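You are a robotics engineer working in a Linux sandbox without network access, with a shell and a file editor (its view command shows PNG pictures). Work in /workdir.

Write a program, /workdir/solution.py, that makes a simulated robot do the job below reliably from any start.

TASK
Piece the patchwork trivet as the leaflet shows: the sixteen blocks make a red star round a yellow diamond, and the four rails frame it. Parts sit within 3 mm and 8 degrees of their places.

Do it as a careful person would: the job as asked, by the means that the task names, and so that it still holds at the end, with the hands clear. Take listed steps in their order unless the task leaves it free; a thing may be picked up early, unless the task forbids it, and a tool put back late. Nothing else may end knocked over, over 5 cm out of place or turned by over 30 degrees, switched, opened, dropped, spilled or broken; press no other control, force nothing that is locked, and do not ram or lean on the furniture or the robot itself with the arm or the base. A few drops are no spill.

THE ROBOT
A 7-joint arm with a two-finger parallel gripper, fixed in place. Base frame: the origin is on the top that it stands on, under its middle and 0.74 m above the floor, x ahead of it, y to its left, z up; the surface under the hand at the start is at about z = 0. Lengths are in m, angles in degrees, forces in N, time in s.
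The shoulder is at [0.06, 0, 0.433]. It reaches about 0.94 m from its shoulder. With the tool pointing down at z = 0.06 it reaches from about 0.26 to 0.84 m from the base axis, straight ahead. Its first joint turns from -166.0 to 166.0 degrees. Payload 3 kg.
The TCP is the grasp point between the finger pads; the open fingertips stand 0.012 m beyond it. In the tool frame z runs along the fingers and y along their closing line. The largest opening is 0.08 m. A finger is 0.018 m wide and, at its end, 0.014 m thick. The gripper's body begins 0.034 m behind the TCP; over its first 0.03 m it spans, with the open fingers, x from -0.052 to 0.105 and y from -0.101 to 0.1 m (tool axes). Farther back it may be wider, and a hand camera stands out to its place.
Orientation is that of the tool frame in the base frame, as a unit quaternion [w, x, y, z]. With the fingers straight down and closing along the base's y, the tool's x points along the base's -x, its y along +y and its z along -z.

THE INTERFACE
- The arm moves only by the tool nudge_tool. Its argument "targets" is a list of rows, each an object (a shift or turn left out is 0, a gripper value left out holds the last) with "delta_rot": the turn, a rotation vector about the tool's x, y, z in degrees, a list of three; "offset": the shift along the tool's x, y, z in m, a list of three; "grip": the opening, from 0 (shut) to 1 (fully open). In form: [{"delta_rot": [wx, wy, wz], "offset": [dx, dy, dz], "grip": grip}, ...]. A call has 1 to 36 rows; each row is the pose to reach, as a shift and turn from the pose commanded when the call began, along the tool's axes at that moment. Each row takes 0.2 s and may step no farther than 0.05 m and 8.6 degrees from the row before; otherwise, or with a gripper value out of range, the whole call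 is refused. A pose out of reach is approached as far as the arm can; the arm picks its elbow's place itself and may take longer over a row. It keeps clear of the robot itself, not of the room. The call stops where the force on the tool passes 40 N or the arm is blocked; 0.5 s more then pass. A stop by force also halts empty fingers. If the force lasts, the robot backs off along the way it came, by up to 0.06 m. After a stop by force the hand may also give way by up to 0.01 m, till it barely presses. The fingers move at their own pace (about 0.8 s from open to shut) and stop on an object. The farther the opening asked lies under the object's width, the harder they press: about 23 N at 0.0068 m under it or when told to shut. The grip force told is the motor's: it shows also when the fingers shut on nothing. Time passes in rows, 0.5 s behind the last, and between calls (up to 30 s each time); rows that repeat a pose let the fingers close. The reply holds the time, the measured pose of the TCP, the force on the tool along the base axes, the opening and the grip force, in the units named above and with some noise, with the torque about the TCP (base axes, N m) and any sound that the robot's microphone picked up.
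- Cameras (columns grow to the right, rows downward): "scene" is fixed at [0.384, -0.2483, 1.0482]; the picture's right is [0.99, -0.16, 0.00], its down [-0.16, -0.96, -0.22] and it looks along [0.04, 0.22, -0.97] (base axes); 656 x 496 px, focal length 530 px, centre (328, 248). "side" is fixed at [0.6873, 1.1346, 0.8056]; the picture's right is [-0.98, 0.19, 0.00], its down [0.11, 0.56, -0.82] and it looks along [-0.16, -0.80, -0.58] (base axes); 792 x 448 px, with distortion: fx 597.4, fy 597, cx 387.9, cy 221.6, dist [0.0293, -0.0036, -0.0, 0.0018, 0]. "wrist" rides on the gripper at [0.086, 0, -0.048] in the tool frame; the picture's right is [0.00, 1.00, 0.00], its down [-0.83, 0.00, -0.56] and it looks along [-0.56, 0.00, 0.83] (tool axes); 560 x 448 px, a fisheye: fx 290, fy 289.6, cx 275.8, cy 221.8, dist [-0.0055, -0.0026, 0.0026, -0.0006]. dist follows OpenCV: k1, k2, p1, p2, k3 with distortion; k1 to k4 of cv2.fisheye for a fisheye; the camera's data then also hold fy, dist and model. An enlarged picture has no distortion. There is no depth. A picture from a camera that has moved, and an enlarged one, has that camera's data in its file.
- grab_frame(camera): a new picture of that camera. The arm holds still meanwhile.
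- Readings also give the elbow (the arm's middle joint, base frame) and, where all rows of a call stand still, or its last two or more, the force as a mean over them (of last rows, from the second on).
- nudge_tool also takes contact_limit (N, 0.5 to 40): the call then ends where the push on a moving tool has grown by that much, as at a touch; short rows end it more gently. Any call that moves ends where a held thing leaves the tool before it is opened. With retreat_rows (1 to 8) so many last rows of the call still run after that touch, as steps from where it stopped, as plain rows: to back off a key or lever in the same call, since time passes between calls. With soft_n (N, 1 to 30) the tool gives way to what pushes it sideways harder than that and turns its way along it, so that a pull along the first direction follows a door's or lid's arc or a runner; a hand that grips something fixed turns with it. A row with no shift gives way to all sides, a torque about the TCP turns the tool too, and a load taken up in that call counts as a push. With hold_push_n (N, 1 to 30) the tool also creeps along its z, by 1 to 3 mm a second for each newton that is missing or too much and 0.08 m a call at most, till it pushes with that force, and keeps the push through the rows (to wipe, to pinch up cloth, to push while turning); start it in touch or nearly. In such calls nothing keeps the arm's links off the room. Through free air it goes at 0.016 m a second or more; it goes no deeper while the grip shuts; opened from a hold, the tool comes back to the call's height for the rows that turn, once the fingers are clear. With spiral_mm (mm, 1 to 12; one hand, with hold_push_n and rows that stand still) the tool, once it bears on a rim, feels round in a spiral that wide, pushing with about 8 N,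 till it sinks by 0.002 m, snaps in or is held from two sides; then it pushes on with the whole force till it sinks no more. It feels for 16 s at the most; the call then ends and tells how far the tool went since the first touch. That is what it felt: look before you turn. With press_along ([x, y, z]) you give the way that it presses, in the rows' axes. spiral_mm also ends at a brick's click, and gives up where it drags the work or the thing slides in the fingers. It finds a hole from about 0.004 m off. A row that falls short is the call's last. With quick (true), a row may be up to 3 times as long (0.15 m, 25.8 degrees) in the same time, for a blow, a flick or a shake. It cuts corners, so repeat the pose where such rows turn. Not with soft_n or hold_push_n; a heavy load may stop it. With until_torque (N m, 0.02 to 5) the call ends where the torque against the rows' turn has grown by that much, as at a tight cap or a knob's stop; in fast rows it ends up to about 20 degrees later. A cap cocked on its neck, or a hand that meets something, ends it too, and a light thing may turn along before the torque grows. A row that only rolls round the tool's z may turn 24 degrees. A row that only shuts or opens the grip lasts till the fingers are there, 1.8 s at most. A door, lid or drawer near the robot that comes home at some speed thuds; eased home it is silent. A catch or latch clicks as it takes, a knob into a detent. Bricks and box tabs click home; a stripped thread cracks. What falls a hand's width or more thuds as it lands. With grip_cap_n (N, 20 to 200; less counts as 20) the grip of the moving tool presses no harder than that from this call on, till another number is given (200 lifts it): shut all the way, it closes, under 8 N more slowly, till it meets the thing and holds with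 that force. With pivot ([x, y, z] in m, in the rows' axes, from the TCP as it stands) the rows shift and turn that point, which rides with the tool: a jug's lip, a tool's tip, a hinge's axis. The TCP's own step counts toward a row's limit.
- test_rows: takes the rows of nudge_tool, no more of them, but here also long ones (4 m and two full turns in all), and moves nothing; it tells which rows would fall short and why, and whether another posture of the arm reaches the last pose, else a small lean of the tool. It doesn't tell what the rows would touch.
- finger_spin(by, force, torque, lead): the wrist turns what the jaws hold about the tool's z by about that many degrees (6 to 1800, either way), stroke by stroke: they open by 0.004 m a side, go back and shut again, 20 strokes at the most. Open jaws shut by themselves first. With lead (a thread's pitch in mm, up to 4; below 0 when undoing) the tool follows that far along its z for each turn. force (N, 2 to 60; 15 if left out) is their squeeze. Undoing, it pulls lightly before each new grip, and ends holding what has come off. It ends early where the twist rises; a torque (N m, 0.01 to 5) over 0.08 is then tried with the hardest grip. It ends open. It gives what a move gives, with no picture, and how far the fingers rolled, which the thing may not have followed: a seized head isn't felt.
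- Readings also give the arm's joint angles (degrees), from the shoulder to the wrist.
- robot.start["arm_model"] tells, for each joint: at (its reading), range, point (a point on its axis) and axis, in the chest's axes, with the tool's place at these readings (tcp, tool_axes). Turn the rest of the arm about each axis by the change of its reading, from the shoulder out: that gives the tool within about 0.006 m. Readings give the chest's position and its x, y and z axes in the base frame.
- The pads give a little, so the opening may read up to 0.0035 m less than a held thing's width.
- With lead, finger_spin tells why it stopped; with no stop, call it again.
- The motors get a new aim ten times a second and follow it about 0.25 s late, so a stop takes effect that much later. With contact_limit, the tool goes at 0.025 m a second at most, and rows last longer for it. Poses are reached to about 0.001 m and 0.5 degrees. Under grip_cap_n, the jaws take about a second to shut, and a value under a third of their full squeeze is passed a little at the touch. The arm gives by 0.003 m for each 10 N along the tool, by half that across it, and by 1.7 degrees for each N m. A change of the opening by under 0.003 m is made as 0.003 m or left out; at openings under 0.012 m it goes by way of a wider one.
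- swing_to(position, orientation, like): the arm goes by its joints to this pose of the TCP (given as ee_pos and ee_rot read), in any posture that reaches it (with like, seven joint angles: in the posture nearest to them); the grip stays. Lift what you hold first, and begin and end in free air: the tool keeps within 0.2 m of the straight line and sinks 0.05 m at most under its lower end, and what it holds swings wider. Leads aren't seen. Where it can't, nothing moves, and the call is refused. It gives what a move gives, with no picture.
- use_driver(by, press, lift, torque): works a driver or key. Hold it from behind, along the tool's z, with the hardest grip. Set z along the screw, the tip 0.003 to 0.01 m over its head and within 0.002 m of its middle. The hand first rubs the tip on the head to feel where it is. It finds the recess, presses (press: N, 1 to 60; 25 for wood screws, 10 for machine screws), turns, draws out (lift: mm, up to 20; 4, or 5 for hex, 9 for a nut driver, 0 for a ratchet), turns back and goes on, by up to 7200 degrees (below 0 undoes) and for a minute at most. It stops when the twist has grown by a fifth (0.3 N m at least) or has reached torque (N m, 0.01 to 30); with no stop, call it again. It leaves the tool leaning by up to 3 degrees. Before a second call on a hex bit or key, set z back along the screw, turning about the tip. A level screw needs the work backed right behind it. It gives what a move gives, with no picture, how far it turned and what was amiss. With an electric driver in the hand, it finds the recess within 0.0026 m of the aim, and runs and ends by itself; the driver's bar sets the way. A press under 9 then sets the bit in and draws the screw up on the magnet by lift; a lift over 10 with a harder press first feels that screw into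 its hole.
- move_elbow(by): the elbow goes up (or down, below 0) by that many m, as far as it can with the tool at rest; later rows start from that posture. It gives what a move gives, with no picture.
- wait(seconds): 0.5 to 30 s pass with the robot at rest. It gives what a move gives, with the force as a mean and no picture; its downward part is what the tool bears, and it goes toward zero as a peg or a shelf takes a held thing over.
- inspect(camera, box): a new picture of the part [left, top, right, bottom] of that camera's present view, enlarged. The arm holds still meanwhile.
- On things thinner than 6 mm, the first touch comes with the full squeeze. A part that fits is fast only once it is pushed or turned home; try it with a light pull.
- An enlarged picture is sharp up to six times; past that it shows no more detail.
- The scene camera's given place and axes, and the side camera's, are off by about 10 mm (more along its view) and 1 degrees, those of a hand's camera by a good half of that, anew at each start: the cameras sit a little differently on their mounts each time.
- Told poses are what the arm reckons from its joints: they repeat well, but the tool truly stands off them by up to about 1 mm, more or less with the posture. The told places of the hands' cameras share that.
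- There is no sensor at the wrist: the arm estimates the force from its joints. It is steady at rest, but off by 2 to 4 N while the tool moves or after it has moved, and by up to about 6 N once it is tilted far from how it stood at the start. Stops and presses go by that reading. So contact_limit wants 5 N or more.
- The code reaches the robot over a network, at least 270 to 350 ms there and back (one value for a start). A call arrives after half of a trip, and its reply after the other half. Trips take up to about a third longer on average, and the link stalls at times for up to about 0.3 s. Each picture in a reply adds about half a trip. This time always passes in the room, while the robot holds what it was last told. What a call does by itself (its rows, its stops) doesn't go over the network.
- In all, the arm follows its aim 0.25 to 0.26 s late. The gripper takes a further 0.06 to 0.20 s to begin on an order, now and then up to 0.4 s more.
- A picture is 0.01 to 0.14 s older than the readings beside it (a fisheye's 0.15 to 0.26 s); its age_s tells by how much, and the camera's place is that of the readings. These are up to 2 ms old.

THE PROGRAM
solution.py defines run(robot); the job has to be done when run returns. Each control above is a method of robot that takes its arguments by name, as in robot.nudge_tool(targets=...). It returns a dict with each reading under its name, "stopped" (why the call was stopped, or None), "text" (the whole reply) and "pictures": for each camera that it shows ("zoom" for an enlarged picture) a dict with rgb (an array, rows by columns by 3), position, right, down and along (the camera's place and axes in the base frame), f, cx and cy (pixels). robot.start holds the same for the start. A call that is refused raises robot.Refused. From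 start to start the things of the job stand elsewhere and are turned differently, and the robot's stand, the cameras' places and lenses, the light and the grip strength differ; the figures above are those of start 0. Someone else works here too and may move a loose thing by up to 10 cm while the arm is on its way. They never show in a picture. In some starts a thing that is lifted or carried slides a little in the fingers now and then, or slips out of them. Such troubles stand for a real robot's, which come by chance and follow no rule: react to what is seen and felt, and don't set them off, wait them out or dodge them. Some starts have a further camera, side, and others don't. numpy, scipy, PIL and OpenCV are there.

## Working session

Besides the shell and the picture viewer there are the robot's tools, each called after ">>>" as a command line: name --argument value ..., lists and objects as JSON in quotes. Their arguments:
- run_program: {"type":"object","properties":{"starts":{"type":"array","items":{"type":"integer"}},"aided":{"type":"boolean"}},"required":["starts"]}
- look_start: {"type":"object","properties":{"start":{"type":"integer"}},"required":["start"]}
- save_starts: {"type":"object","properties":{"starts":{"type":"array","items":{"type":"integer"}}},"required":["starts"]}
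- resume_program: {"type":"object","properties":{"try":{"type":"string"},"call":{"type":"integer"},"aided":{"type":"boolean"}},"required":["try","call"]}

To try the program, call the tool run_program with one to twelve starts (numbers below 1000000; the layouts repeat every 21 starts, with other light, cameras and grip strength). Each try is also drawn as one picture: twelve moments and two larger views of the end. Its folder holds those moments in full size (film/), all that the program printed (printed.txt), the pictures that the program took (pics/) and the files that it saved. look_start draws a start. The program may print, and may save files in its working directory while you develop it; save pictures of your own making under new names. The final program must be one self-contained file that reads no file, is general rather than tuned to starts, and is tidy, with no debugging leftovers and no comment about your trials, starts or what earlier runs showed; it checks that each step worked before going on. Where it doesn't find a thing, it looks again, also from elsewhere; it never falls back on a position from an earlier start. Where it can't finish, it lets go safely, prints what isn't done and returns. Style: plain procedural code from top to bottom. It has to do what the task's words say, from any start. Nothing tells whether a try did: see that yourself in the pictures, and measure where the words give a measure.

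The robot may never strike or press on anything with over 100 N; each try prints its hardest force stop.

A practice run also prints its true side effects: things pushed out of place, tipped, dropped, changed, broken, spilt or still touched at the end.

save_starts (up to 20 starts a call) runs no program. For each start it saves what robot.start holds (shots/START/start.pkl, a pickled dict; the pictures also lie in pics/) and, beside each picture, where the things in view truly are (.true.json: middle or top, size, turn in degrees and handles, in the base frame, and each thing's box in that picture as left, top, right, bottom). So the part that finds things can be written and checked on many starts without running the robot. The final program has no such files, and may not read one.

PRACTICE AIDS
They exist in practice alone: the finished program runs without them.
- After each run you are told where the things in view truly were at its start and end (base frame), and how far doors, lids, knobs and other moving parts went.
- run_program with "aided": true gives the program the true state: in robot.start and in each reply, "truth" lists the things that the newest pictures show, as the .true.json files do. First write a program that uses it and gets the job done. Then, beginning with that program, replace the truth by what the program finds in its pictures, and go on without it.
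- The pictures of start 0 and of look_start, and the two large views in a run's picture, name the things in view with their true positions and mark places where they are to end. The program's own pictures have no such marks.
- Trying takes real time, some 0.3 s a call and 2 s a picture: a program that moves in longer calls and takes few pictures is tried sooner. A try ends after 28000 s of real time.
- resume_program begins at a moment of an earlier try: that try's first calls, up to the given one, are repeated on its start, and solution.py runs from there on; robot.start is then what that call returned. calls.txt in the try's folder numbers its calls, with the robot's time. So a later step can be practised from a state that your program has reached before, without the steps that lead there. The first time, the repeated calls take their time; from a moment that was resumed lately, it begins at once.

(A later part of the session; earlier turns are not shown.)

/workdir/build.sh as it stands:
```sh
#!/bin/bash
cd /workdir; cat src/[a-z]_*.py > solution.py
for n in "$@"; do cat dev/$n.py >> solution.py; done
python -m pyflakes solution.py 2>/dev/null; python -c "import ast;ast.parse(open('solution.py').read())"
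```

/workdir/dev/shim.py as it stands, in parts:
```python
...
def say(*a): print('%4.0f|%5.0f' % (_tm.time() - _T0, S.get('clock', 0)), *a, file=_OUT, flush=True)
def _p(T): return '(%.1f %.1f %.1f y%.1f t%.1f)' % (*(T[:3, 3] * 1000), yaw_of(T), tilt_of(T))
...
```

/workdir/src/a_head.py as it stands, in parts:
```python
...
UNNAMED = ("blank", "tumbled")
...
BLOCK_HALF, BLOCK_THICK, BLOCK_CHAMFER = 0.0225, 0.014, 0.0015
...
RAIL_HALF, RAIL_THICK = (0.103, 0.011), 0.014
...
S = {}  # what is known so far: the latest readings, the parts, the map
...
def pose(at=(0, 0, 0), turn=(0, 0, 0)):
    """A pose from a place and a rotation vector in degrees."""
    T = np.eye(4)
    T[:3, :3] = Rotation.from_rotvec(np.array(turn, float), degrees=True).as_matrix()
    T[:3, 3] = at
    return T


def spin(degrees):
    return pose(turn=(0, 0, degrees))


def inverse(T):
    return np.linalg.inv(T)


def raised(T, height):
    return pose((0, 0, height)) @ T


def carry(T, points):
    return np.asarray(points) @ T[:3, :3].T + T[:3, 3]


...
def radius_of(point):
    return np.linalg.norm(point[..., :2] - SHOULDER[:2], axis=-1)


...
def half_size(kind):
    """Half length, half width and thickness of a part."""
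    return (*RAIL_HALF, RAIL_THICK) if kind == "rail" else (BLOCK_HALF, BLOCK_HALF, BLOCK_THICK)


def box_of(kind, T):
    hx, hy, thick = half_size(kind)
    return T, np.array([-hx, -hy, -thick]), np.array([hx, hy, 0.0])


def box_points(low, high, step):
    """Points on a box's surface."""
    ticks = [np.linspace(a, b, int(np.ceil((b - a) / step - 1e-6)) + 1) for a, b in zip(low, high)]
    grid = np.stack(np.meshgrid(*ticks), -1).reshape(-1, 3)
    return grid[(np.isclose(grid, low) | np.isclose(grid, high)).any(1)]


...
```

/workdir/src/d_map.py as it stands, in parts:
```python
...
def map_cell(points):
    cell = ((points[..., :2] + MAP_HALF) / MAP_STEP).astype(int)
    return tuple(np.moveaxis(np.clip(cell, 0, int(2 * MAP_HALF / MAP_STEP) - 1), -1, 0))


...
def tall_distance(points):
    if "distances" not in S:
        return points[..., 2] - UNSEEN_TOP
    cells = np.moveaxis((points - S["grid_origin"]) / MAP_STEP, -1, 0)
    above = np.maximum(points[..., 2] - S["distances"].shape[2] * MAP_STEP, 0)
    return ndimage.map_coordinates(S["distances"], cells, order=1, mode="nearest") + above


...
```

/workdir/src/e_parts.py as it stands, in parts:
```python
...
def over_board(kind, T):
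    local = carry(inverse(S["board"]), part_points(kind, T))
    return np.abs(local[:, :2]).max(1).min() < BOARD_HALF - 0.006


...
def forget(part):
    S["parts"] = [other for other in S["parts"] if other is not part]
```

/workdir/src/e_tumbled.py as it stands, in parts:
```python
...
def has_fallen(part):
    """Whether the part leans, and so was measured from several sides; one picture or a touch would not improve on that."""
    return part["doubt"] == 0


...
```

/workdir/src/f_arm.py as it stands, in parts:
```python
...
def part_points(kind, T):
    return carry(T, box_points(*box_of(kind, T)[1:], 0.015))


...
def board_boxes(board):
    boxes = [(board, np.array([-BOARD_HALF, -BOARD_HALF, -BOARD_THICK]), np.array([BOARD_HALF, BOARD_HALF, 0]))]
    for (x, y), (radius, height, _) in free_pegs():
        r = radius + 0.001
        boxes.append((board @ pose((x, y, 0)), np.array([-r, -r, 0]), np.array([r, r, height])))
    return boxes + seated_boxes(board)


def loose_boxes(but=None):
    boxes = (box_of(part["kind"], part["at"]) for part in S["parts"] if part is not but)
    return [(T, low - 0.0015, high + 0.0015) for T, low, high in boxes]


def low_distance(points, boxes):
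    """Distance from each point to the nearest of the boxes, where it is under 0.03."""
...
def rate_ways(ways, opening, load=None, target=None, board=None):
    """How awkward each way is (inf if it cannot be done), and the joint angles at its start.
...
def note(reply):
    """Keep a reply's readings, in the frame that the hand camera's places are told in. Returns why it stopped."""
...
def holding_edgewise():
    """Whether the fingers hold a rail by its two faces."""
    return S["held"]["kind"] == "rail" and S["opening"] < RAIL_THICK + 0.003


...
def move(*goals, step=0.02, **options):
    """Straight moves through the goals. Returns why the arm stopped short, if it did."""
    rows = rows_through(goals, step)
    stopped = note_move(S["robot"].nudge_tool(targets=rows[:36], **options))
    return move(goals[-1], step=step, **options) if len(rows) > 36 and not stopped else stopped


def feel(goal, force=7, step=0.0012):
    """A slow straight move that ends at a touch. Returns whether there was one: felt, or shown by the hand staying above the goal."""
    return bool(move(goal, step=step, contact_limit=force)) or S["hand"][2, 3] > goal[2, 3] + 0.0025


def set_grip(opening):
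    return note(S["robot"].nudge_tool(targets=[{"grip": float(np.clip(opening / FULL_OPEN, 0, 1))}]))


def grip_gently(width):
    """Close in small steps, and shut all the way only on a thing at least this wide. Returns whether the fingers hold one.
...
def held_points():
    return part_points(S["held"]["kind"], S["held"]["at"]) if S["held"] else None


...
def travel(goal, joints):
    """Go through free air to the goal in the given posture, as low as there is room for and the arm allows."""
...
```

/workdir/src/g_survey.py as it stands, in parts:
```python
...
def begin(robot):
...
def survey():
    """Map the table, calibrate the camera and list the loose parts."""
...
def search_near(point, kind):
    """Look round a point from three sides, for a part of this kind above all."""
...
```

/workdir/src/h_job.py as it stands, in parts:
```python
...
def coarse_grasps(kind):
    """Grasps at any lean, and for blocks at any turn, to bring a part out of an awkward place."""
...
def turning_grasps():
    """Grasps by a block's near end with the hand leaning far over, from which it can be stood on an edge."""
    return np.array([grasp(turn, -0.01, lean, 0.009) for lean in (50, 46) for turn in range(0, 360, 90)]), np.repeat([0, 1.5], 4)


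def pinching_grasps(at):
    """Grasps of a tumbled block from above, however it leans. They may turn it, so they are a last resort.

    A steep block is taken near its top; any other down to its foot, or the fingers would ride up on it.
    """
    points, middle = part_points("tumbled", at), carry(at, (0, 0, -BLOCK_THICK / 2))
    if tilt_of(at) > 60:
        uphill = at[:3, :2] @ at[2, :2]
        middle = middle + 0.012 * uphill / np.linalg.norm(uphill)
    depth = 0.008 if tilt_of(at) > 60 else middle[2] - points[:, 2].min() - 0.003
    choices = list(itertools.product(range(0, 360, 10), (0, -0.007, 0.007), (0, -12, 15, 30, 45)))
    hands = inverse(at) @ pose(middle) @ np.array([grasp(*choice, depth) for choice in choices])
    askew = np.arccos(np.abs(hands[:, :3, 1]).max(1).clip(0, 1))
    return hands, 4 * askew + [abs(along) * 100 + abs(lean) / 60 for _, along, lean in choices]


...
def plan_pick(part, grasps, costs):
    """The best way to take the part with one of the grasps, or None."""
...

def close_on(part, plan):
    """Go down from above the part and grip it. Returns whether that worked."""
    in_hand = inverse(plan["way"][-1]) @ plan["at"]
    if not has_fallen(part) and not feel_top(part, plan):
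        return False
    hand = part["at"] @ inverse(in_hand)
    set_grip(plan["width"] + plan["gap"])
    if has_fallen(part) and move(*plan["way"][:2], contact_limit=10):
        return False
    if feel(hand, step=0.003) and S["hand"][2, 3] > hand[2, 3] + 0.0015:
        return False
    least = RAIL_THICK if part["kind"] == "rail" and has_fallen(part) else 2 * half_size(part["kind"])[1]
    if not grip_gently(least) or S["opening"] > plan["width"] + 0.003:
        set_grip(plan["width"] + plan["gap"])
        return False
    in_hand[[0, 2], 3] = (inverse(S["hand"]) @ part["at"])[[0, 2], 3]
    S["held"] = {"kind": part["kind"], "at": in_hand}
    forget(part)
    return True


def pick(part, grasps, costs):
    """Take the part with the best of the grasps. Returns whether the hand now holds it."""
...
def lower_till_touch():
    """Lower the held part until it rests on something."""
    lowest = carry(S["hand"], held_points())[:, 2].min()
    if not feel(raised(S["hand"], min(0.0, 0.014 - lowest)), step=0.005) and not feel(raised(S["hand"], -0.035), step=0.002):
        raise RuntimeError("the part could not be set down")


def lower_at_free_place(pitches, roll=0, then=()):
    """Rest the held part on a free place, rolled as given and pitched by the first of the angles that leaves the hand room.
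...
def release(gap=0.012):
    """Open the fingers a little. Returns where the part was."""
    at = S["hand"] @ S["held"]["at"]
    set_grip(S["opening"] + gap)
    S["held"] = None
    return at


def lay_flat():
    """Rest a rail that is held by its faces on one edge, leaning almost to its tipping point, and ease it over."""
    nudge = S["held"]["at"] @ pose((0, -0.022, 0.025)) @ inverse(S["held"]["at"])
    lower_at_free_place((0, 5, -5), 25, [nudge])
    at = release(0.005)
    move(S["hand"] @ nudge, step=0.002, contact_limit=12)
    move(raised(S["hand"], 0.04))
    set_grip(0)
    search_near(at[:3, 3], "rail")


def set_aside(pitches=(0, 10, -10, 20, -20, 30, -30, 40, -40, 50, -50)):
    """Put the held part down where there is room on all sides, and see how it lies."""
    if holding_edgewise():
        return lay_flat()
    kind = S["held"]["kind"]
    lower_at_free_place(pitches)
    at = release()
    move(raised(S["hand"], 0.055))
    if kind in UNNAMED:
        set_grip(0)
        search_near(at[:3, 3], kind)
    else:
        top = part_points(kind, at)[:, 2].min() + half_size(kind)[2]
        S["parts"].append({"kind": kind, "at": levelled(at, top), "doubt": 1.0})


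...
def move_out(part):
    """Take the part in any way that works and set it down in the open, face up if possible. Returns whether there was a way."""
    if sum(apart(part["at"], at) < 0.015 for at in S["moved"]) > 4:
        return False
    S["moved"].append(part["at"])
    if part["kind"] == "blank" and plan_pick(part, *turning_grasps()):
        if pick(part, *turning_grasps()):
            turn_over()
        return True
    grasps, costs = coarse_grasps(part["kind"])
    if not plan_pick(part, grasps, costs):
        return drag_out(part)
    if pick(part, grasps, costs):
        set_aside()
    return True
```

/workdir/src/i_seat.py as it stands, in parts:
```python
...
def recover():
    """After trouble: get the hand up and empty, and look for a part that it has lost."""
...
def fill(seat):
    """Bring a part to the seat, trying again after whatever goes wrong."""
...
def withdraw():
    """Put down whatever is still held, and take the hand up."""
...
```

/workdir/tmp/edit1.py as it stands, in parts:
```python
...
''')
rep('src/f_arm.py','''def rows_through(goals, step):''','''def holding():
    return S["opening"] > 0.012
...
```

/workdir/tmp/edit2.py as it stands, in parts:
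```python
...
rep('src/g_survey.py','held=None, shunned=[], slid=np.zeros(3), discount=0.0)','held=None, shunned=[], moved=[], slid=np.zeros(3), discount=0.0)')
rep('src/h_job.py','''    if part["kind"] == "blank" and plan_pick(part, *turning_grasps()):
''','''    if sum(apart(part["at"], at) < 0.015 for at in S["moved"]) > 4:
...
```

```bash
cd /workdir && python - <<'E'
def sub(p,old,new):
    s=open(p).read(); assert s.count(old)==1,(p,old,s.count(old)); open(p,'w').write(s.replace(old,new))
H='src/h_job.py'
sub(H,'''    return hands, 4 * askew + [abs(along) * 100 + abs(lean) / 60 for _, along, lean in choices]
''','''    return hands, 3 + 4 * askew + [abs(along) * 100 + abs(lean) / 60 for _, along, lean in choices]
''')
sub(H,'''def close_on(part, plan):
''','''def squared_up(in_hand):
    """The pose of a tumbled block in the hand once the pads have turned it flat against them."""
    axis = in_hand[:3, 2 if holding_edgewise() else np.abs(in_hand[1, :2]).argmax()]
    turn = Rotation.align_vectors([(0, np.copysign(1, axis[1]), 0)], [axis])[0].as_rotvec(degrees=True)
    middle = carry(in_hand, (0, 0, -BLOCK_THICK / 2))
    return pose(middle * (1, 0, 1), turn) @ pose(-middle) @ in_hand


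def close_on(part, plan):
''')
sub(H,'''    in_hand = inverse(plan["way"][-1]) @ plan["at"]
    if not has_fallen''','''    kind, in_hand = part["kind"], inverse(plan["way"][-1]) @ plan["at"]
    if not has_fallen''')
sub(H,'''    least = RAIL_THICK if part["kind"] == "rail" and has_fallen(part) else 2 * half_size(part["kind"])[1]
    if not grip_gently(least) or S["opening"] > plan["width"] + 0.003:
''','''    _, half_width, thick = half_size(kind)
    may_be_edgewise = has_fallen(part) and (kind == "rail" or abs(in_hand[1, 2]) > 0.15)
    if not grip_gently(thick if may_be_edgewise else 2 * half_width) or S["opening"] > plan["width"] + 0.003:
''')
sub(H,'''    S["held"] = {"kind": part["kind"], "at": in_hand}
    forget(part)
''','''    S["held"] = {"kind": kind, "at": squared_up(in_hand) if kind == "tumbled" else in_hand}
    forget(part)
''')
sub('src/f_arm.py','''    """Whether the fingers hold a rail by its two faces."""
    return S["held"]["kind"] == "rail" and S["opening"] < RAIL_THICK + 0.003
''','''    """Whether the fingers hold their part by its two faces."""
    return S["opening"] < RAIL_THICK + 0.003
''')
sub(H,'''    """Rest a rail that is held by its faces on one edge, leaning almost to its tipping point, and ease it over."""
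    nudge = S["held"]["at"] @ pose((0, -0.022, 0.025)) @ inverse(S["held"]["at"])
    lower_at_free_place((0, 5, -5), 25, [nudge])
    at = release(0.005)
    move(S["hand"] @ nudge, step=0.002, contact_limit=12)
    move(raised(S["hand"], 0.04))
    set_grip(0)
    search_near(at[:3, 3], "rail")
''','''    """Rest a part that is held by its faces on one edge, and ease it over. A rail has to lean almost to its tipping point."""
    kind = S["held"]["kind"]
    if kind == "rail":
        nudge, gap = S["held"]["at"] @ pose((0, -0.022, 0.025)) @ inverse(S["held"]["at"]), 0.005
        lower_at_free_place((0, 5, -5), 25, [nudge])
    else:
        nudge, gap = pose((0, 0.036, 0)), 0.04
        lower_at_free_place([side + off for off in (0, 25, -25) for side in range(0, 360, 90)], 90, [nudge])
    at = release(gap)
    move(S["hand"] @ nudge, step=0.002, contact_limit=12)
    move(raised(S["hand"], 0.04))
    set_grip(0)
    search_near(at[:3, 3], kind)
''')
sub(H,'''    kind = S["held"]["kind"]
    lower_at_free_place(pitches)
''','''    kind = S["held"]["kind"]
    lower_at_free_place([side + pitch for pitch in pitches for side in ((0, 180) if kind == "tumbled" else (0,))])
''')
sub(H,'''    grasps, costs = coarse_grasps(part["kind"])
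    if not plan_pick(part, grasps, costs):
''','''    grasps, costs = coarse_grasps(part["kind"])
    if part["kind"] == "tumbled":
        grasps, costs = map(np.concatenate, zip((grasps, costs), pinching_grasps(part["at"])))
    if not plan_pick(part, grasps, costs):
''')
E
cat > dev/e19.py <<'E'
# after a resumed slip: survey, find the block, get it out
def _run(robot):
    begin(robot); survey()
    search_near(np.array([0.52, -0.129, 0]), 'cream')
    for k in range(5):
        parts = [p for p in S['parts'] if p['kind'] in UNNAMED]
        if not parts: break
        say('result', move_out(parts[0]))
    withdraw()
E
grep -n "holding_edgewise\|measure_grip()" src/*.py; ./build.sh shim resume unmap e19
```

```text
src/f_arm.py:196:def holding_edgewise():
src/h_job.py:147:    axis = in_hand[:3, 2 if holding_edgewise() else np.abs(in_hand[1, :2]).argmax()]
src/h_job.py:194:def measure_grip():
src/h_job.py:301:    if holding_edgewise():
src/i_seat.py:204:            if not measure_grip():
src/i_seat.py:284:        measure_grip()
src/i_seat.py:303:    if holding_edgewise():
```

>>> resume_program --try "040_start384" --call 86

```text
start 384: the program ran to its end; ended at 401 s after 119 calls; force stops 0; side effects: none; picture: runs/044_start384/film.png
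truly, at the start (base frame, m): trivet backboard middle [0.443, -0.016, 0.013], turned -48.0 degrees; cream quilt block middle [0.733, 0.25, 0.015], turned 135.0 degrees; red and cream quilt block middle [0.442, 0.428, 0.007], turned -87.0 degrees; red and cream quilt block middle [0.678, 0.301, 0.015], turned 137.0 degrees; cream quilt block middle [0.562, 0.178, 0.015], turned -130.0 degrees; red and cream quilt block middle [0.736, 0.1, 0.015], turned -54.0 degrees; blue and yellow quilt block middle [0.278, -0.108, 0.015], turned -40.0 degrees; blue and yellow quilt block middle [0.779, 0.169, 0.015], turned -168.0 degrees; red and cream quilt block middle [0.624, 0.249, 0.015], turned -29.0 degrees; red and cream quilt block middle [0.688, 0.142, 0.015], turned -139.0 degrees; blue and yellow quilt block middle [0.34, -0.154, 0.015], turned -29.0 degrees; blue and yellow quilt block middle [0.224, -0.057, 0.015], turned -41.0 degrees; red and cream quilt block middle [0.67, 0.075, 0.015], turned 137.0 degrees; cream quilt block middle [0.386, -0.224, 0.015], turned -37.0 degrees; red and cream quilt block middle [0.616, 0.126, 0.015], turned -135.0 degrees; red and cream quilt block middle [0.524, 0.519, 0.007], turned 87.0 degrees
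truly, at the end (base frame, m): trivet backboard middle [0.443, -0.016, 0.013], turned -48.0 degrees; cream quilt block middle [0.733, 0.25, 0.015], turned 135.0 degrees; red and cream quilt block middle [0.442, 0.428, 0.007], turned -87.0 degrees; red and cream quilt block middle [0.678, 0.301, 0.015], turned 137.0 degrees; cream quilt block middle [0.562, 0.178, 0.015], turned -130.0 degrees; red and cream quilt block middle [0.736, 0.1, 0.015], turned -54.0 degrees; blue and yellow quilt block middle [0.278, -0.108, 0.015], turned -40.0 degrees; blue and yellow quilt block middle [0.779, 0.169, 0.015], turned -168.0 degrees; red and cream quilt block middle [0.624, 0.249, 0.015], turned -29.0 degrees; red and cream quilt block middle [0.688, 0.142, 0.015], turned -139.0 degrees; blue and yellow quilt block middle [0.34, -0.154, 0.015], turned -29.0 degrees; blue and yellow quilt block middle [0.319, 0.208, 0.007], turned 30.0 degrees; red and cream quilt block middle [0.67, 0.075, 0.015], turned 137.0 degrees; cream quilt block middle [0.395, 0.286, 0.007], turned -150.0 degrees; red and cream quilt block middle [0.616, 0.126, 0.015], turned -135.0 degrees; red and cream quilt block middle [0.524, 0.519, 0.007], turned 87.0 degrees
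```

```bash
cd /workdir && awk '/search_near \(/{p=1} p' runs/044_start384/out.txt | cut -c1-210
```

```text
  85|  237 search_near (('cream',), array([ 520., -129.,    0.]))
 103|  260 tumbled_block -> (527.3 -131.9 23.3 y83.1 t89.6)
 103|  260 search_near -> ('v25', [])
 103|  260 move_out ('tumbled', '(527.3 -131.9 23.3 y83.1 t89.6)')
 105|  260 pick ('tumbled', '(527.3 -131.9 23.3 y83.1 t89.6)')
 127|  287 grip_gently -> (True, 0.0459)
 127|  287 close_on -> (True, '(527.3 -131.9 23.3 y83.1 t89.6)')
 129|  289 pick -> (True, 0.0459, '(520.8 -130.9 95.6 y160.1 t11.9)', '(-1.8 0.0 18.3 r[ 77.7 -77.7 -63.4])')
 129|  289 set_aside (520.8 -130.9 95.6 y160.1 t11.9)
 141|  301 release (408.9 290.4 27.3 y-150.1 t48.2)
 144|  306 search_near (('tumbled',), array([398.2, 284.2,  13.7]))
 155|  314 tumbled_block -> (397.0 286.5 15.4 y-57.5 t3.0)
 155|  314 search_near -> ('v28', ['blank(396.8 287.0 14.0 y31.9 t0.0)', 'blue(320.0 206.4 15.9 y-150.2 t0.0)', 'cream(461.2 196.3 23.8 y62.6 t15.9)'])
 155|  314 set_aside -> ('(459.7 248.9 195.5 y-30.0 t0.2)', 'blank', '(396.8 287.0 14.0 y31.9 t0.0)')
 155|  314 result True
 155|  314 move_out ('blank', '(396.8 287.0 14.0 y31.9 t0.0)')
 155|  314 pick ('blank', '(396.8 287.0 14.0 y31.9 t0.0)')
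 161|  323 look_at_part -> (False, 'v29', '(396.8 287.0 14.0 y31.9 t0.0)', '0.21')
 163|  325 look_at_part -> (True, 'v30', '(396.6 286.6 16.0 y31.9 t0.0)', '0.17')
 179|  346 grip_gently -> (True, 0.0445)
 179|  346 close_on -> (True, '(396.6 286.6 14.2 y31.9 t0.0)')
 181|  347 pick -> (True, 0.0445, '(407.6 293.2 76.4 y-148.4 t49.8)', '(3.9 0.0 14.2 r[ 76.1  -0.  163.1])')
 181|  347 turn_over 
 195|  360 release (418.8 269.8 36.6 y-90.0 t37.9)
 201|  368 grip_gently -> (True, 0.0451)
 203|  370 set_aside (419.8 282.9 81.8 y-89.9 t35.0)
 218|  382 release (406.1 289.1 19.5 y29.8 t27.4)
 221|  387 search_near (('blank',), array([398.6, 284.5,   6.8]))
 232|  395 tumbled_block -> (395.3 284.3 15.7 y30.4 t0.6)
 232|  395 search_near -> ('v33', ['cream(395.1 284.5 15.0 y30.3 t0.0)', 'blue(320.0 206.4 15.9 y-150.2 t0.0)', 'cream(461.2 196.3 23.8 y62.6 t15.9)'])
 232|  395 set_aside -> ('(396.8 281.2 208.2 y-120.0 t20.0)', 'cream', '(395.1 284.5 15.0 y30.3 t0.0)')
 232|  395 result True
 234|  401 END
```

```bash
cd /workdir && cat > dev/e20.py <<'E'
# stress: stand or drop blocks in the gap between the board and the leaflet, then get them out
def _gap_pose(rng, tilt, lift):
    for k in range(4000):
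        mid = S['board'] @ pose((rng.uniform(-.12, .12), rng.uniform(.12, .19), 0), (0, 0, rng.uniform(0, 360))) @ pose(turn=(tilt(), 0, 0)) @ spin(90 * rng.integers(4))
        at = mid @ pose((0, 0, .007)); at = raised(at, lift - part_points('tumbled', at)[:, 2].min())
        P = carry(at, box_points(*box_of('tumbled', at)[1:], .005))
        if low_distance(P, board_boxes(S['board']) + loose_boxes()).min() < .003 or tall_distance(P).min() < -.001: continue
        if not lift and S['heights'][map_cell(P)].max() > .03: continue
        hand = at @ inverse(S['held']['at'])
        if hand[2, 2] > -.55: continue
        a, j = rate_ways(np.array([[raised(hand, .055), hand]]), S['opening'] + .012, held_points())
        if np.isfinite(a[0]): return at, hand, j[0]
def _experiment(rng, mode):
    parts = sorted([p for p in S['parts'] if p['kind'] in ('red', 'blue', 'cream')], key=lambda p: abs(radius_of(p['at'][:3, 3]) - .45))
    part = next((p for p in parts if plan_pick(p, *turning_grasps())), None)
    if part is None:
        move_out(parts[0]); part = S['parts'][-1]
    if not pick(part, *turning_grasps()): return say('RESULT no pick')
    if mode == 'C':
        lower_at_free_place((88, 84, 80)); at = release(); move(raised(S['hand'], .05))
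        part = {'kind': 'tumbled', 'at': at, 'doubt': 0.0}; S['parts'].append(part)
        g, c = pinching_grasps(at)
        if not pick(part, g, np.where(np.abs(g[:, 2, 1]) > .98, c, np.inf)): return say('RESULT no face pick')
    got = _gap_pose(rng, (lambda: rng.uniform(25, 75)) if mode == 'B' else (lambda: 90), rng.uniform(.015, .035) if mode == 'B' else 0)
    if got is None:
        set_aside(); return say('RESULT no pose')
    at, hand, joints = got
    travel(raised(hand, .055), joints)
    if mode == 'B': feel(hand, step=.004)
    else: lower_till_touch()
    at = release(); note(S['robot'].wait(seconds=1)); move(raised(S['hand'], .055), step=.01); set_grip(0)
    say('PLACED', mode, _p(inverse(S['board']) @ at))
    before = [id(p) for p in S['parts']]; keep = list(S['parts'])
    search_near(at[:3, 3], 'red')
    t0 = S['clock']
    for k in range(7):
        new = [p for p in S['parts'] if id(p) not in before]
        say('STATE', [(p['kind'], _p(inverse(S['board']) @ p['at'])) for p in new])
        if not new: return say('RESULT LOST', k)
        y = carry(inverse(S['board']), new[0]['at'][:3, 3])
        if new[0]['kind'] not in UNNAMED and not (y[1] > .1 and abs(y[0]) < .17) and not over_board('red', new[0]['at']): return say('RESULT ok', k, round(S['clock'] - t0))
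        try:
            if not move_out(new[0]): return say('RESULT STUCK', k)
        except Exception as e:
            say('TROUBLE', repr(e)); recover()
    say('RESULT LOOP')
def _run(robot):
    begin(robot); survey()
    rng = np.random.default_rng(int(abs(S['board'][0, 3]) * 1e6))
    for n, mode in enumerate('ACBxACBCA'):
        if mode == 'x':
            for seat in S['seats'][:4]: fill(seat)
            continue
        say('---- experiment', n, mode)
        try: _experiment(rng, mode)
        except Exception as e:
            say('RESULT setup trouble', repr(e)); recover()
        S.update(shunned=[], moved=[], discount=0.0)
    withdraw()
E
./build.sh shim e20
```

```text
(no output)
```

>>> run_program --starts '[403,407,411,413,416,418]'

```text
start 403: the program ran to its end; ended at 858 s after 457 calls; force stops 0; side effects: none; picture: runs/045_start403/film.png
truly, at the start (base frame, m): trivet backboard middle [0.536, 0.048, 0.013], turned -132.0 degrees; cream quilt block middle [0.811, 0.32, 0.015], turned 134.0 degrees; red and cream quilt block middle [0.644, 0.398, 0.015], turned -137.0 degrees; red and cream quilt block middle [0.752, 0.39, 0.015], turned 43.0 degrees; cream quilt block middle [0.6, 0.224, 0.015], turned -176.0 degrees; red and cream quilt block middle [0.787, 0.193, 0.015], turned 76.0 degrees; blue and yellow quilt block middle [0.34, -0.028, 0.015], turned -40.0 degrees; blue and yellow quilt block middle [0.872, 0.225, 0.015], turned -131.0 degrees; red and cream quilt block middle [0.698, 0.313, 0.015], turned 46.0 degrees; red and cream quilt block middle [0.751, 0.26, 0.015], turned 42.0 degrees; blue and yellow quilt block middle [0.394, -0.08, 0.015], turned 47.0 degrees; blue and yellow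 quilt block middle [0.297, 0.048, 0.015], turned -126.0 degrees; red and cream quilt block middle [0.739, 0.129, 0.015], turned -167.0 degrees; cream quilt block middle [0.449, -0.131, 0.015], turned 137.0 degrees; red and cream quilt block middle [0.691, 0.2, 0.015], turned -137.0 degrees; red and cream quilt block middle [0.705, 0.426, 0.015], turned -47.0 degrees
truly, at the end (base frame, m): trivet backboard middle [0.536, 0.048, 0.013], turned -132.0 degrees; cream quilt block middle [0.812, 0.32, 0.015], turned 134.0 degrees; red and cream quilt block middle [0.644, 0.398, 0.015], turned -137.0 degrees; red and cream quilt block middle [0.752, 0.39, 0.015], turned 43.0 degrees; cream quilt block middle [0.634, 0.053, 0.018], turned -133.0 degrees; red and cream quilt block middle [0.787, 0.193, 0.015], turned 76.0 degrees; blue and yellow quilt block middle [0.34, -0.028, 0.015], turned -40.0 degrees; blue and yellow quilt block middle [0.872, 0.225, 0.015], turned -131.0 degrees; red and cream quilt block middle [0.698, 0.313, 0.015], turned 46.0 degrees; red and cream quilt block middle [0.751, 0.26, 0.015], turned 42.0 degrees; blue and yellow quilt block middle [0.437, 0.223, 0.007], turned -60.0 degrees; blue and yellow quilt block middle [0.297, 0.048, 0.015], turned -126.0 degrees; red and cream quilt block middle [0.571, -0.016, 0.018], turned -42.0 degrees; cream quilt block middle [0.54, -0.05, 0.018], turned 138.0 degrees; red and cream quilt block middle [0.603, 0.019, 0.018], turned -131.0 degrees; red and cream quilt block middle [0.705, 0.426, 0.015], turned -47.0 degrees
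Trouble with a red part: it slipped out of the fingers

start 407: the program ran to its end; ended at 1036 s after 536 calls; force stops 0; side effects: none; picture: runs/045_start407/film.png
truly, at the start (base frame, m): trivet backboard middle [0.501, 0.016, 0.013], turned 144.0 degrees; cream quilt block middle [0.776, 0.284, 0.015], turned 134.0 degrees; red and cream quilt block middle [0.415, 0.394, 0.007], turned 74.0 degrees; red and cream quilt block middle [0.723, 0.337, 0.015], turned 135.0 degrees; cream quilt block middle [0.569, 0.212, 0.015], turned 20.0 degrees; red and cream quilt block middle [0.769, 0.171, 0.015], turned -44.0 degrees; blue and yellow quilt block middle [0.304, -0.082, 0.015], turned -43.0 degrees; blue and yellow quilt block middle [0.854, 0.247, 0.015], turned -55.0 degrees; red and cream quilt block middle [0.648, 0.313, 0.015], turned -77.0 degrees; red and cream quilt block middle [0.716, 0.224, 0.015], turned 42.0 degrees; blue and yellow quilt block middle [0.356, -0.136, 0.015], turned 44.0 degrees; blue and yellow quilt block middle [0.252, -0.028, 0.015], turned -43.0 degrees; red and cream quilt block middle [0.709, 0.111, 0.015], turned 136.0 degrees; cream quilt block middle [0.435, -0.195, 0.015], turned -129.0 degrees; red and cream quilt block middle [0.656, 0.164, 0.015], turned -137.0 degrees; red and cream quilt block middle [0.608, 0.38, 0.015], turned -60.0 degrees
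truly, at the end (base frame, m): trivet backboard middle [0.501, 0.016, 0.013], turned 144.0 degrees; cream quilt block middle [0.776, 0.284, 0.015], turned 134.0 degrees; red and cream quilt block middle [0.4, 0.264, 0.007], turned 29.0 degrees; red and cream quilt block middle [0.723, 0.337, 0.015], turned 135.0 degrees; cream quilt block middle [0.597, 0.032, 0.018], turned 54.0 degrees; red and cream quilt block middle [0.769, 0.171, 0.015], turned -44.0 degrees; blue and yellow quilt block middle [0.304, -0.082, 0.015], turned -43.0 degrees; blue and yellow quilt block middle [0.854, 0.247, 0.015], turned -55.0 degrees; red and cream quilt block middle [0.649, 0.313, 0.015], turned -77.0 degrees; red and cream quilt block middle [0.716, 0.224, 0.015], turned 42.0 degrees; blue and yellow quilt block middle [0.356, -0.136, 0.015], turned 44.0 degrees; blue and yellow quilt block middle [0.351, 0.142, 0.007], turned -60.0 degrees; red and cream quilt block middle [0.57, -0.006, 0.018], turned -126.0 degrees; cream quilt block middle [0.515, -0.08, 0.018], turned -127.0 degrees; red and cream quilt block middle [0.543, -0.043, 0.018], turned -37.0 degrees; red and cream quilt block middle [0.608, 0.38, 0.015], turned -60.0 degrees

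start 411: the program ran to its end; ended at 831 s after 435 calls; force stops 0; side effects: none; picture: runs/045_start411/film.png
truly, at the start (base frame, m): trivet backboard middle [0.456, 0.006, 0.013], turned 128.0 degrees; cream quilt block middle [0.741, 0.249, 0.015], turned 134.0 degrees; red and cream quilt block middle [0.546, 0.347, 0.011], turned 133.0 degrees; red and cream quilt block middle [0.688, 0.302, 0.015], turned 135.0 degrees; cream quilt block middle [0.567, 0.182, 0.015], turned -132.0 degrees; red and cream quilt block middle [0.752, 0.13, 0.015], turned -142.0 degrees; blue and yellow quilt block middle [0.27, -0.095, 0.015], turned -45.0 degrees; blue and yellow quilt block middle [0.828, 0.193, 0.015], turned -73.0 degrees; red and cream quilt block middle [0.628, 0.242, 0.015], turned 46.0 degrees; red and cream quilt block middle [0.681, 0.189, 0.015], turned 42.0 degrees; blue and yellow quilt block middle [0.32, -0.151, 0.015], turned 42.0 degrees; blue and yellow quilt block middle [0.23, -0.029, 0.015], turned -152.0 degrees; red and cream quilt block middle [0.674, 0.076, 0.015], turned 136.0 degrees; cream quilt block middle [0.381, -0.183, 0.015], turned 57.0 degrees; red and cream quilt block middle [0.621, 0.129, 0.015], turned -137.0 degrees; red and cream quilt block middle [0.444, 0.401, 0.007], turned 148.0 degrees
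truly, at the end (base frame, m): trivet backboard middle [0.456, 0.006, 0.013], turned 128.0 degrees; cream quilt block middle [0.741, 0.249, 0.015], turned 134.0 degrees; red and cream quilt block middle [0.546, 0.347, 0.011], turned 133.0 degrees; red and cream quilt block middle [0.688, 0.302, 0.015], turned 135.0 degrees; cream quilt block middle [0.443, -0.09, 0.018], turned -140.0 degrees; red and cream quilt block middle [0.752, 0.13, 0.015], turned -142.0 degrees; blue and yellow quilt block middle [0.27, -0.095, 0.015], turned -45.0 degrees; blue and yellow quilt block middle [0.828, 0.193, 0.015], turned -73.0 degrees; red and cream quilt block middle [0.628, 0.242, 0.015], turned 46.0 degrees; red and cream quilt block middle [0.681, 0.189, 0.015], turned 42.0 degrees; blue and yellow quilt block middle [0.32, -0.151, 0.015], turned 42.0 degrees; blue and yellow quilt block middle [0.23, -0.029, 0.015], turned -152.0 degrees; red and cream quilt block middle [0.48, -0.062, 0.018], turned -52.0 degrees; cream quilt block middle [0.553, -0.005, 0.018], turned 128.0 degrees; red and cream quilt block middle [0.516, -0.034, 0.018], turned -142.0 degrees; red and cream quilt block middle [0.444, 0.401, 0.007], turned 148.0 degrees

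start 413: the program ran to its end; ended at 1059 s after 562 calls; force stops 0; side effects: none; picture: runs/045_start413/film.png
truly, at the start (base frame, m): trivet backboard middle [0.403, -0.021, 0.013], turned -135.0 degrees; cream quilt block middle [0.705, 0.214, 0.015], turned 134.0 degrees; red and cream quilt block middle [0.299, 0.32, 0.007], turned -32.0 degrees; red and cream quilt block middle [0.652, 0.267, 0.015], turned 135.0 degrees; cream quilt block middle [0.532, 0.147, 0.015], turned -132.0 degrees; red and cream quilt block middle [0.722, 0.068, 0.015], turned 116.0 degrees; blue and yellow quilt block middle [0.229, -0.129, 0.015], turned -42.0 degrees; blue and yellow quilt block middle [0.746, 0.169, 0.015], turned -51.0 degrees; red and cream quilt block middle [0.592, 0.207, 0.015], turned 46.0 degrees; red and cream quilt block middle [0.645, 0.154, 0.015], turned 42.0 degrees; blue and yellow quilt block middle [0.282, -0.182, 0.015], turned 45.0 degrees; blue and yellow quilt block middle [0.197, -0.067, 0.015], turned 61.0 degrees; red and cream quilt block middle [0.607, 0.002, 0.015], turned 134.0 degrees; cream quilt block middle [0.46, -0.177, 0.007], turned -137.0 degrees; red and cream quilt block middle [0.585, 0.094, 0.015], turned -137.0 degrees; red and cream quilt block middle [0.469, 0.182, 0.015], turned -23.0 degrees
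truly, at the end (base frame, m): trivet backboard middle [0.403, -0.021, 0.013], turned -135.0 degrees; cream quilt block middle [0.705, 0.214, 0.015], turned 134.0 degrees; red and cream quilt block middle [0.317, 0.272, 0.007], turned -32.0 degrees; red and cream quilt block middle [0.652, 0.267, 0.015], turned 135.0 degrees; cream quilt block middle [0.403, -0.118, 0.018], turned -135.0 degrees; red and cream quilt block middle [0.722, 0.068, 0.015], turned 116.0 degrees; blue and yellow quilt block middle [0.229, -0.129, 0.015], turned -42.0 degrees; blue and yellow quilt block middle [0.746, 0.169, 0.015], turned -51.0 degrees; red and cream quilt block middle [0.592, 0.207, 0.015], turned 46.0 degrees; red and cream quilt block middle [0.645, 0.154, 0.015], turned 42.0 degrees; blue and yellow quilt block middle [0.282, -0.182, 0.015], turned 45.0 degrees; blue and yellow quilt block middle [0.354, 0.204, 0.007], turned 120.0 degrees; red and cream quilt block middle [0.469, -0.054, 0.018], turned -135.0 degrees; cream quilt block middle [0.501, -0.021, 0.018], turned -44.0 degrees; red and cream quilt block middle [0.435, -0.087, 0.018], turned -45.0 degrees; red and cream quilt block middle [0.453, 0.328, 0.007], turned -30.0 degrees

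start 416: the program ran to its end; ended at 889 s after 477 calls; force stops 0; side effects: none; picture: runs/045_start416/film.png
truly, at the start (base frame, m): trivet backboard middle [0.475, 0.027, 0.013], turned -131.0 degrees; cream quilt block middle [0.742, 0.267, 0.015], turned 123.0 degrees; red and cream quilt block middle [0.543, 0.267, 0.015], turned -139.0 degrees; red and cream quilt block middle [0.692, 0.309, 0.015], turned -133.0 degrees; cream quilt block middle [0.584, 0.195, 0.015], turned -134.0 degrees; red and cream quilt block middle [0.748, 0.143, 0.015], turned -46.0 degrees; blue and yellow quilt block middle [0.311, -0.055, 0.015], turned -41.0 degrees; blue and yellow quilt block middle [0.813, 0.231, 0.015], turned -110.0 degrees; red and cream quilt block middle [0.646, 0.253, 0.015], turned 44.0 degrees; red and cream quilt block middle [0.697, 0.198, 0.015], turned 40.0 degrees; blue and yellow quilt block middle [0.365, -0.107, 0.015], turned 46.0 degrees; blue and yellow quilt block middle [0.257, -0.003, 0.015], turned -42.0 degrees; red and cream quilt block middle [0.686, 0.085, 0.015], turned 134.0 degrees; cream quilt block middle [0.419, -0.159, 0.015], turned 136.0 degrees; red and cream quilt block middle [0.635, 0.14, 0.015], turned -139.0 degrees; red and cream quilt block middle [0.559, 0.512, 0.007], turned 111.0 degrees
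truly, at the end (base frame, m): trivet backboard middle [0.475, 0.027, 0.013], turned -131.0 degrees; cream quilt block middle [0.742, 0.267, 0.015], turned 123.0 degrees; red and cream quilt block middle [0.402, 0.304, 0.007], turned -150.0 degrees; red and cream quilt block middle [0.692, 0.309, 0.015], turned -133.0 degrees; cream quilt block middle [0.483, -0.071, 0.018], turned 50.0 degrees; red and cream quilt block middle [0.748, 0.143, 0.015], turned -46.0 degrees; blue and yellow quilt block middle [0.311, -0.055, 0.015], turned -41.0 degrees; blue and yellow quilt block middle [0.813, 0.231, 0.015], turned -110.0 degrees; red and cream quilt block middle [0.646, 0.253, 0.015], turned 44.0 degrees; red and cream quilt block middle [0.697, 0.198, 0.015], turned 40.0 degrees; blue and yellow quilt block middle [0.375, 0.401, 0.007], turned 60.0 degrees; blue and yellow quilt block middle [0.257, -0.003, 0.015], turned -42.0 degrees; red and cream quilt block middle [0.513, -0.035, 0.018], turned -40.0 degrees; cream quilt block middle [0.572, 0.034, 0.018], turned -131.0 degrees; red and cream quilt block middle [0.542, -0.001, 0.018], turned -130.0 degrees; red and cream quilt block middle [0.559, 0.512, 0.007], turned 111.0 degrees

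start 418: the program ran to its end; ended at 985 s after 507 calls; force stops 0; side effects: none; picture: runs/045_start418/film.png
truly, at the start (base frame, m): trivet backboard middle [0.394, -0.055, 0.013], turned 41.0 degrees; cream quilt block middle [0.67, 0.179, 0.015], turned 134.0 degrees; red and cream quilt block middle [0.512, 0.403, 0.007], turned 4.0 degrees; red and cream quilt block middle [0.632, 0.247, 0.015], turned -108.0 degrees; cream quilt block middle [0.497, 0.111, 0.015], turned -132.0 degrees; red and cream quilt block middle [0.686, 0.059, 0.015], turned -120.0 degrees; blue and yellow quilt block middle [0.217, -0.189, 0.015], turned -128.0 degrees; blue and yellow quilt block middle [0.723, 0.126, 0.015], turned 133.0 degrees; red and cream quilt block middle [0.582, 0.192, 0.015], turned 173.0 degrees; red and cream quilt block middle [0.609, 0.09, 0.015], turned 48.0 degrees; blue and yellow quilt block middle [0.266, -0.226, 0.015], turned 45.0 degrees; blue and yellow quilt block middle [0.19, -0.11, 0.015], turned -35.0 degrees; red and cream quilt block middle [0.603, 0.005, 0.015], turned 136.0 degrees; cream quilt block middle [0.319, -0.279, 0.015], turned 135.0 degrees; red and cream quilt block middle [0.55, 0.058, 0.015], turned -137.0 degrees; red and cream quilt block middle [0.409, 0.352, 0.007], turned 32.0 degrees
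truly, at the end (base frame, m): trivet backboard middle [0.394, -0.055, 0.013], turned 41.0 degrees; cream quilt block middle [0.67, 0.179, 0.015], turned 134.0 degrees; red and cream quilt block middle [0.512, 0.403, 0.007], turned 4.0 degrees; red and cream quilt block middle [0.632, 0.247, 0.015], turned -108.0 degrees; cream quilt block middle [0.294, -0.48, 0.007], turned 120.0 degrees; red and cream quilt block middle [0.686, 0.059, 0.015], turned -120.0 degrees; blue and yellow quilt block middle [0.217, -0.189, 0.015], turned -128.0 degrees; blue and yellow quilt block middle [0.723, 0.126, 0.015], turned 133.0 degrees; red and cream quilt block middle [0.582, 0.192, 0.015], turned 173.0 degrees; red and cream quilt block middle [0.609, 0.09, 0.015], turned 48.0 degrees; blue and yellow quilt block middle [0.266, -0.226, 0.015], turned 45.0 degrees; blue and yellow quilt block middle [0.319, 0.195, 0.007], turned 30.0 degrees; red and cream quilt block middle [0.422, -0.122, 0.018], turned -50.0 degrees; cream quilt block middle [0.491, -0.061, 0.018], turned -139.0 degrees; red and cream quilt block middle [0.456, -0.092, 0.018], turned -139.0 degrees; red and cream quilt block middle [0.37, 0.345, 0.007], turned 150.0 degrees
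```

```bash
cd /workdir; for d in runs/045_*; do echo "== $d"; grep -E "experiment|PLACED|RESULT|TROUBLE|lay_flat|STOPPED" $d/out.txt | cut -d'|' -f2 | cut -c1-140; done
```

```text
== runs/045_start403
  101 ---- experiment 0 A
  136 STOPPED stopped in row 5: the held thing left the tool; the commanded pose is now the measured one (404.0 -68.1 82.8 y-133.0 t49.8) [1
  136 RESULT setup trouble Slipped('it slipped out of the fingers')
  146 ---- experiment 1 C
  210 lay_flat 
  243 RESULT no pose
  243 ---- experiment 2 B
  285 PLACED B (55.9 116.2 47.9 y-27.5 t72.0)
  338 RESULT ok 1 46
  437 STOPPED the held thing left the tool; the commanded pose is now the measured one (572.7 -13.3 68.6 y-132.6 t0.3) [0.3, 0.2, -0.9]
  497 ---- experiment 4 A
  534 RESULT no pose
  534 ---- experiment 5 C
  586 lay_flat 
  618 RESULT no pose
  618 ---- experiment 6 B
  667 PLACED B (-105.4 123.2 31.4 y93.0 t59.5)
  719 RESULT ok 1 44
  719 ---- experiment 7 C
  778 lay_flat 
  810 RESULT no pose
  810 ---- experiment 8 A
  856 RESULT no pose
== runs/045_start407
   76 ---- experiment 0 A
  128 RESULT no pose
  128 ---- experiment 1 C
  198 PLACED C (-111.1 152.5 18.9 y-103.0 t90.0)
  227 lay_flat 
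  261 RESULT ok 1 55
  261 ---- experiment 2 B
  313 PLACED B (-81.4 162.2 46.0 y-112.4 t70.6)
  367 RESULT ok 1 45
  580 ---- experiment 4 A
  618 RESULT no pose
  618 ---- experiment 5 C
  689 PLACED C (-106.4 142.8 11.5 y-107.9 t90.0)
  717 lay_flat 
  747 RESULT ok 1 50
  747 ---- experiment 6 B
  793 PLACED B (-19.1 130.2 32.0 y161.4 t53.6)
  849 RESULT ok 1 47
  849 ---- experiment 7 C
  930 PLACED C (-80.7 139.7 11.4 y-113.2 t89.9)
  958 lay_flat 
  989 RESULT ok 1 51
  989 ---- experiment 8 A
 1034 RESULT no pose
== runs/045_start411
   76 ---- experiment 0 A
  127 RESULT no pose
  127 ---- experiment 1 C
  202 PLACED C (121.9 155.7 11.2 y176.7 t89.9)
  236 lay_flat 
  267 RESULT ok 1 57
  267 ---- experiment 2 B
  312 PLACED B (11.3 127.8 41.9 y-133.0 t29.4)
  367 RESULT ok 1 42
  523 ---- experiment 4 A
  565 RESULT no pose
  565 ---- experiment 5 C
  635 PLACED C (56.6 146.2 10.8 y-34.6 t89.9)
  665 lay_flat 
  696 RESULT ok 1 54
  696 ---- experiment 6 B
  738 PLACED B (107.8 125.9 29.5 y160.4 t31.0)
  800 RESULT ok 1 52
  800 ---- experiment 7 C
  816 STOPPED stopped in row 3: the arm was blocked (hand on something outside); the commanded pose is now the measured one (356.0 -375.7 80
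  818 STOPPED stopped in row 4: the arm was blocked (hand on something outside); the commanded pose is now the measured one (355.5 -375.5 64
  818 RESULT setup trouble RuntimeError('stopped in row 4: the arm was blocked (hand on something outside); the commanded pose is now the me
  819 ---- experiment 8 A
  826 STOPPED stopped in row 3: the arm was blocked (hand on something outside); the commanded pose is now the measured one (355.3 -375.6 80
  828 STOPPED stopped in row 4: the arm was blocked (hand on something outside); the commanded pose is now the measured one (355.1 -375.6 64
  828 RESULT setup trouble RuntimeError('stopped in row 4: the arm was blocked (hand on something outside); the commanded pose is now the me
== runs/045_start413
   78 ---- experiment 0 A
  131 RESULT no pose
  131 ---- experiment 1 C
  202 PLACED C (-69.2 145.6 11.8 y-106.8 t89.9)
  232 lay_flat 
  261 RESULT ok 1 52
  261 ---- experiment 2 B
  307 PLACED B (-27.5 143.5 40.4 y137.5 t56.1)
  361 RESULT ok 1 46
  553 ---- experiment 4 A
  594 RESULT no pose
  594 ---- experiment 5 C
  662 PLACED C (110.5 129.8 11.0 y166.9 t89.9)
  693 lay_flat 
  795 RESULT ok 2 124
  795 ---- experiment 6 B
  837 PLACED B (95.2 126.5 42.3 y-109.1 t27.5)
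  883 RESULT ok 1 39
  883 ---- experiment 7 C
  956 PLACED C (-48.9 155.0 10.7 y-96.6 t90.0)
  985 lay_flat 
 1013 RESULT ok 1 49
 1013 ---- experiment 8 A
 1057 RESULT no pose
== runs/045_start416
   79 ---- experiment 0 A
  146 RESULT no pose
  146 ---- experiment 1 C
  203 STOPPED the held thing left the tool; the commanded pose is now the measured one (592.6 62.1 92.2 y-172.8 t0.4) [-0.4, -0.5, 1.5]
  203 RESULT setup trouble Slipped('it slipped out of the fingers')
  212 ---- experiment 2 B
  256 PLACED B (-2.0 168.0 43.1 y-18.7 t60.1)
  312 RESULT ok 1 47
  534 ---- experiment 4 A
  577 RESULT no pose
  577 ---- experiment 5 C
  651 PLACED C (-17.1 146.4 11.6 y71.3 t89.9)
  680 lay_flat 
  716 RESULT ok 1 57
  716 ---- experiment 6 B
  765 PLACED B (57.7 132.4 29.8 y-59.9 t75.2)
  814 RESULT ok 1 36
  814 ---- experiment 7 C
  853 RESULT no pick
  853 ---- experiment 8 A
  887 RESULT no pick
== runs/045_start418
   83 ---- experiment 0 A
  128 STOPPED the held thing left the tool; the commanded pose is now the measured one (444.3 153.8 80.3 y-80.1 t50.8) [-1.9, 4.2, 1.4]
  128 RESULT setup trouble Slipped('it slipped out of the fingers')
  138 ---- experiment 1 C
  175 RESULT no pick
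  175 ---- experiment 2 B
  219 PLACED B (22.1 139.0 39.3 y85.1 t71.2)
  253 STOPPED stopped in row 4: the held thing left the tool; the commanded pose is now the measured one (469.7 -182.8 61.6 y135.0 t12.0) [-
  253 TROUBLE Slipped('it slipped out of the fingers')
  305 RESULT ok 2 76
  503 ---- experiment 4 A
  539 STOPPED stopped in row 1: the held thing left the tool; the commanded pose is now the measured one (399.3 333.6 75.4 y-120.0 t49.9) [-
  539 RESULT setup trouble Slipped('it slipped out of the fingers')
  549 ---- experiment 5 C
  636 PLACED C (70.6 144.4 12.3 y-62.7 t89.8)
  670 lay_flat 
  702 RESULT ok 1 57
  702 ---- experiment 6 B
  744 PLACED B (-78.0 153.6 42.0 y-54.9 t68.2)
  800 RESULT ok 1 45
  800 ---- experiment 7 C
  879 PLACED C (-1.5 156.6 11.3 y176.1 t89.9)
  909 lay_flat 
  939 RESULT ok 1 52
  939 ---- experiment 8 A
  983 RESULT no pose
```

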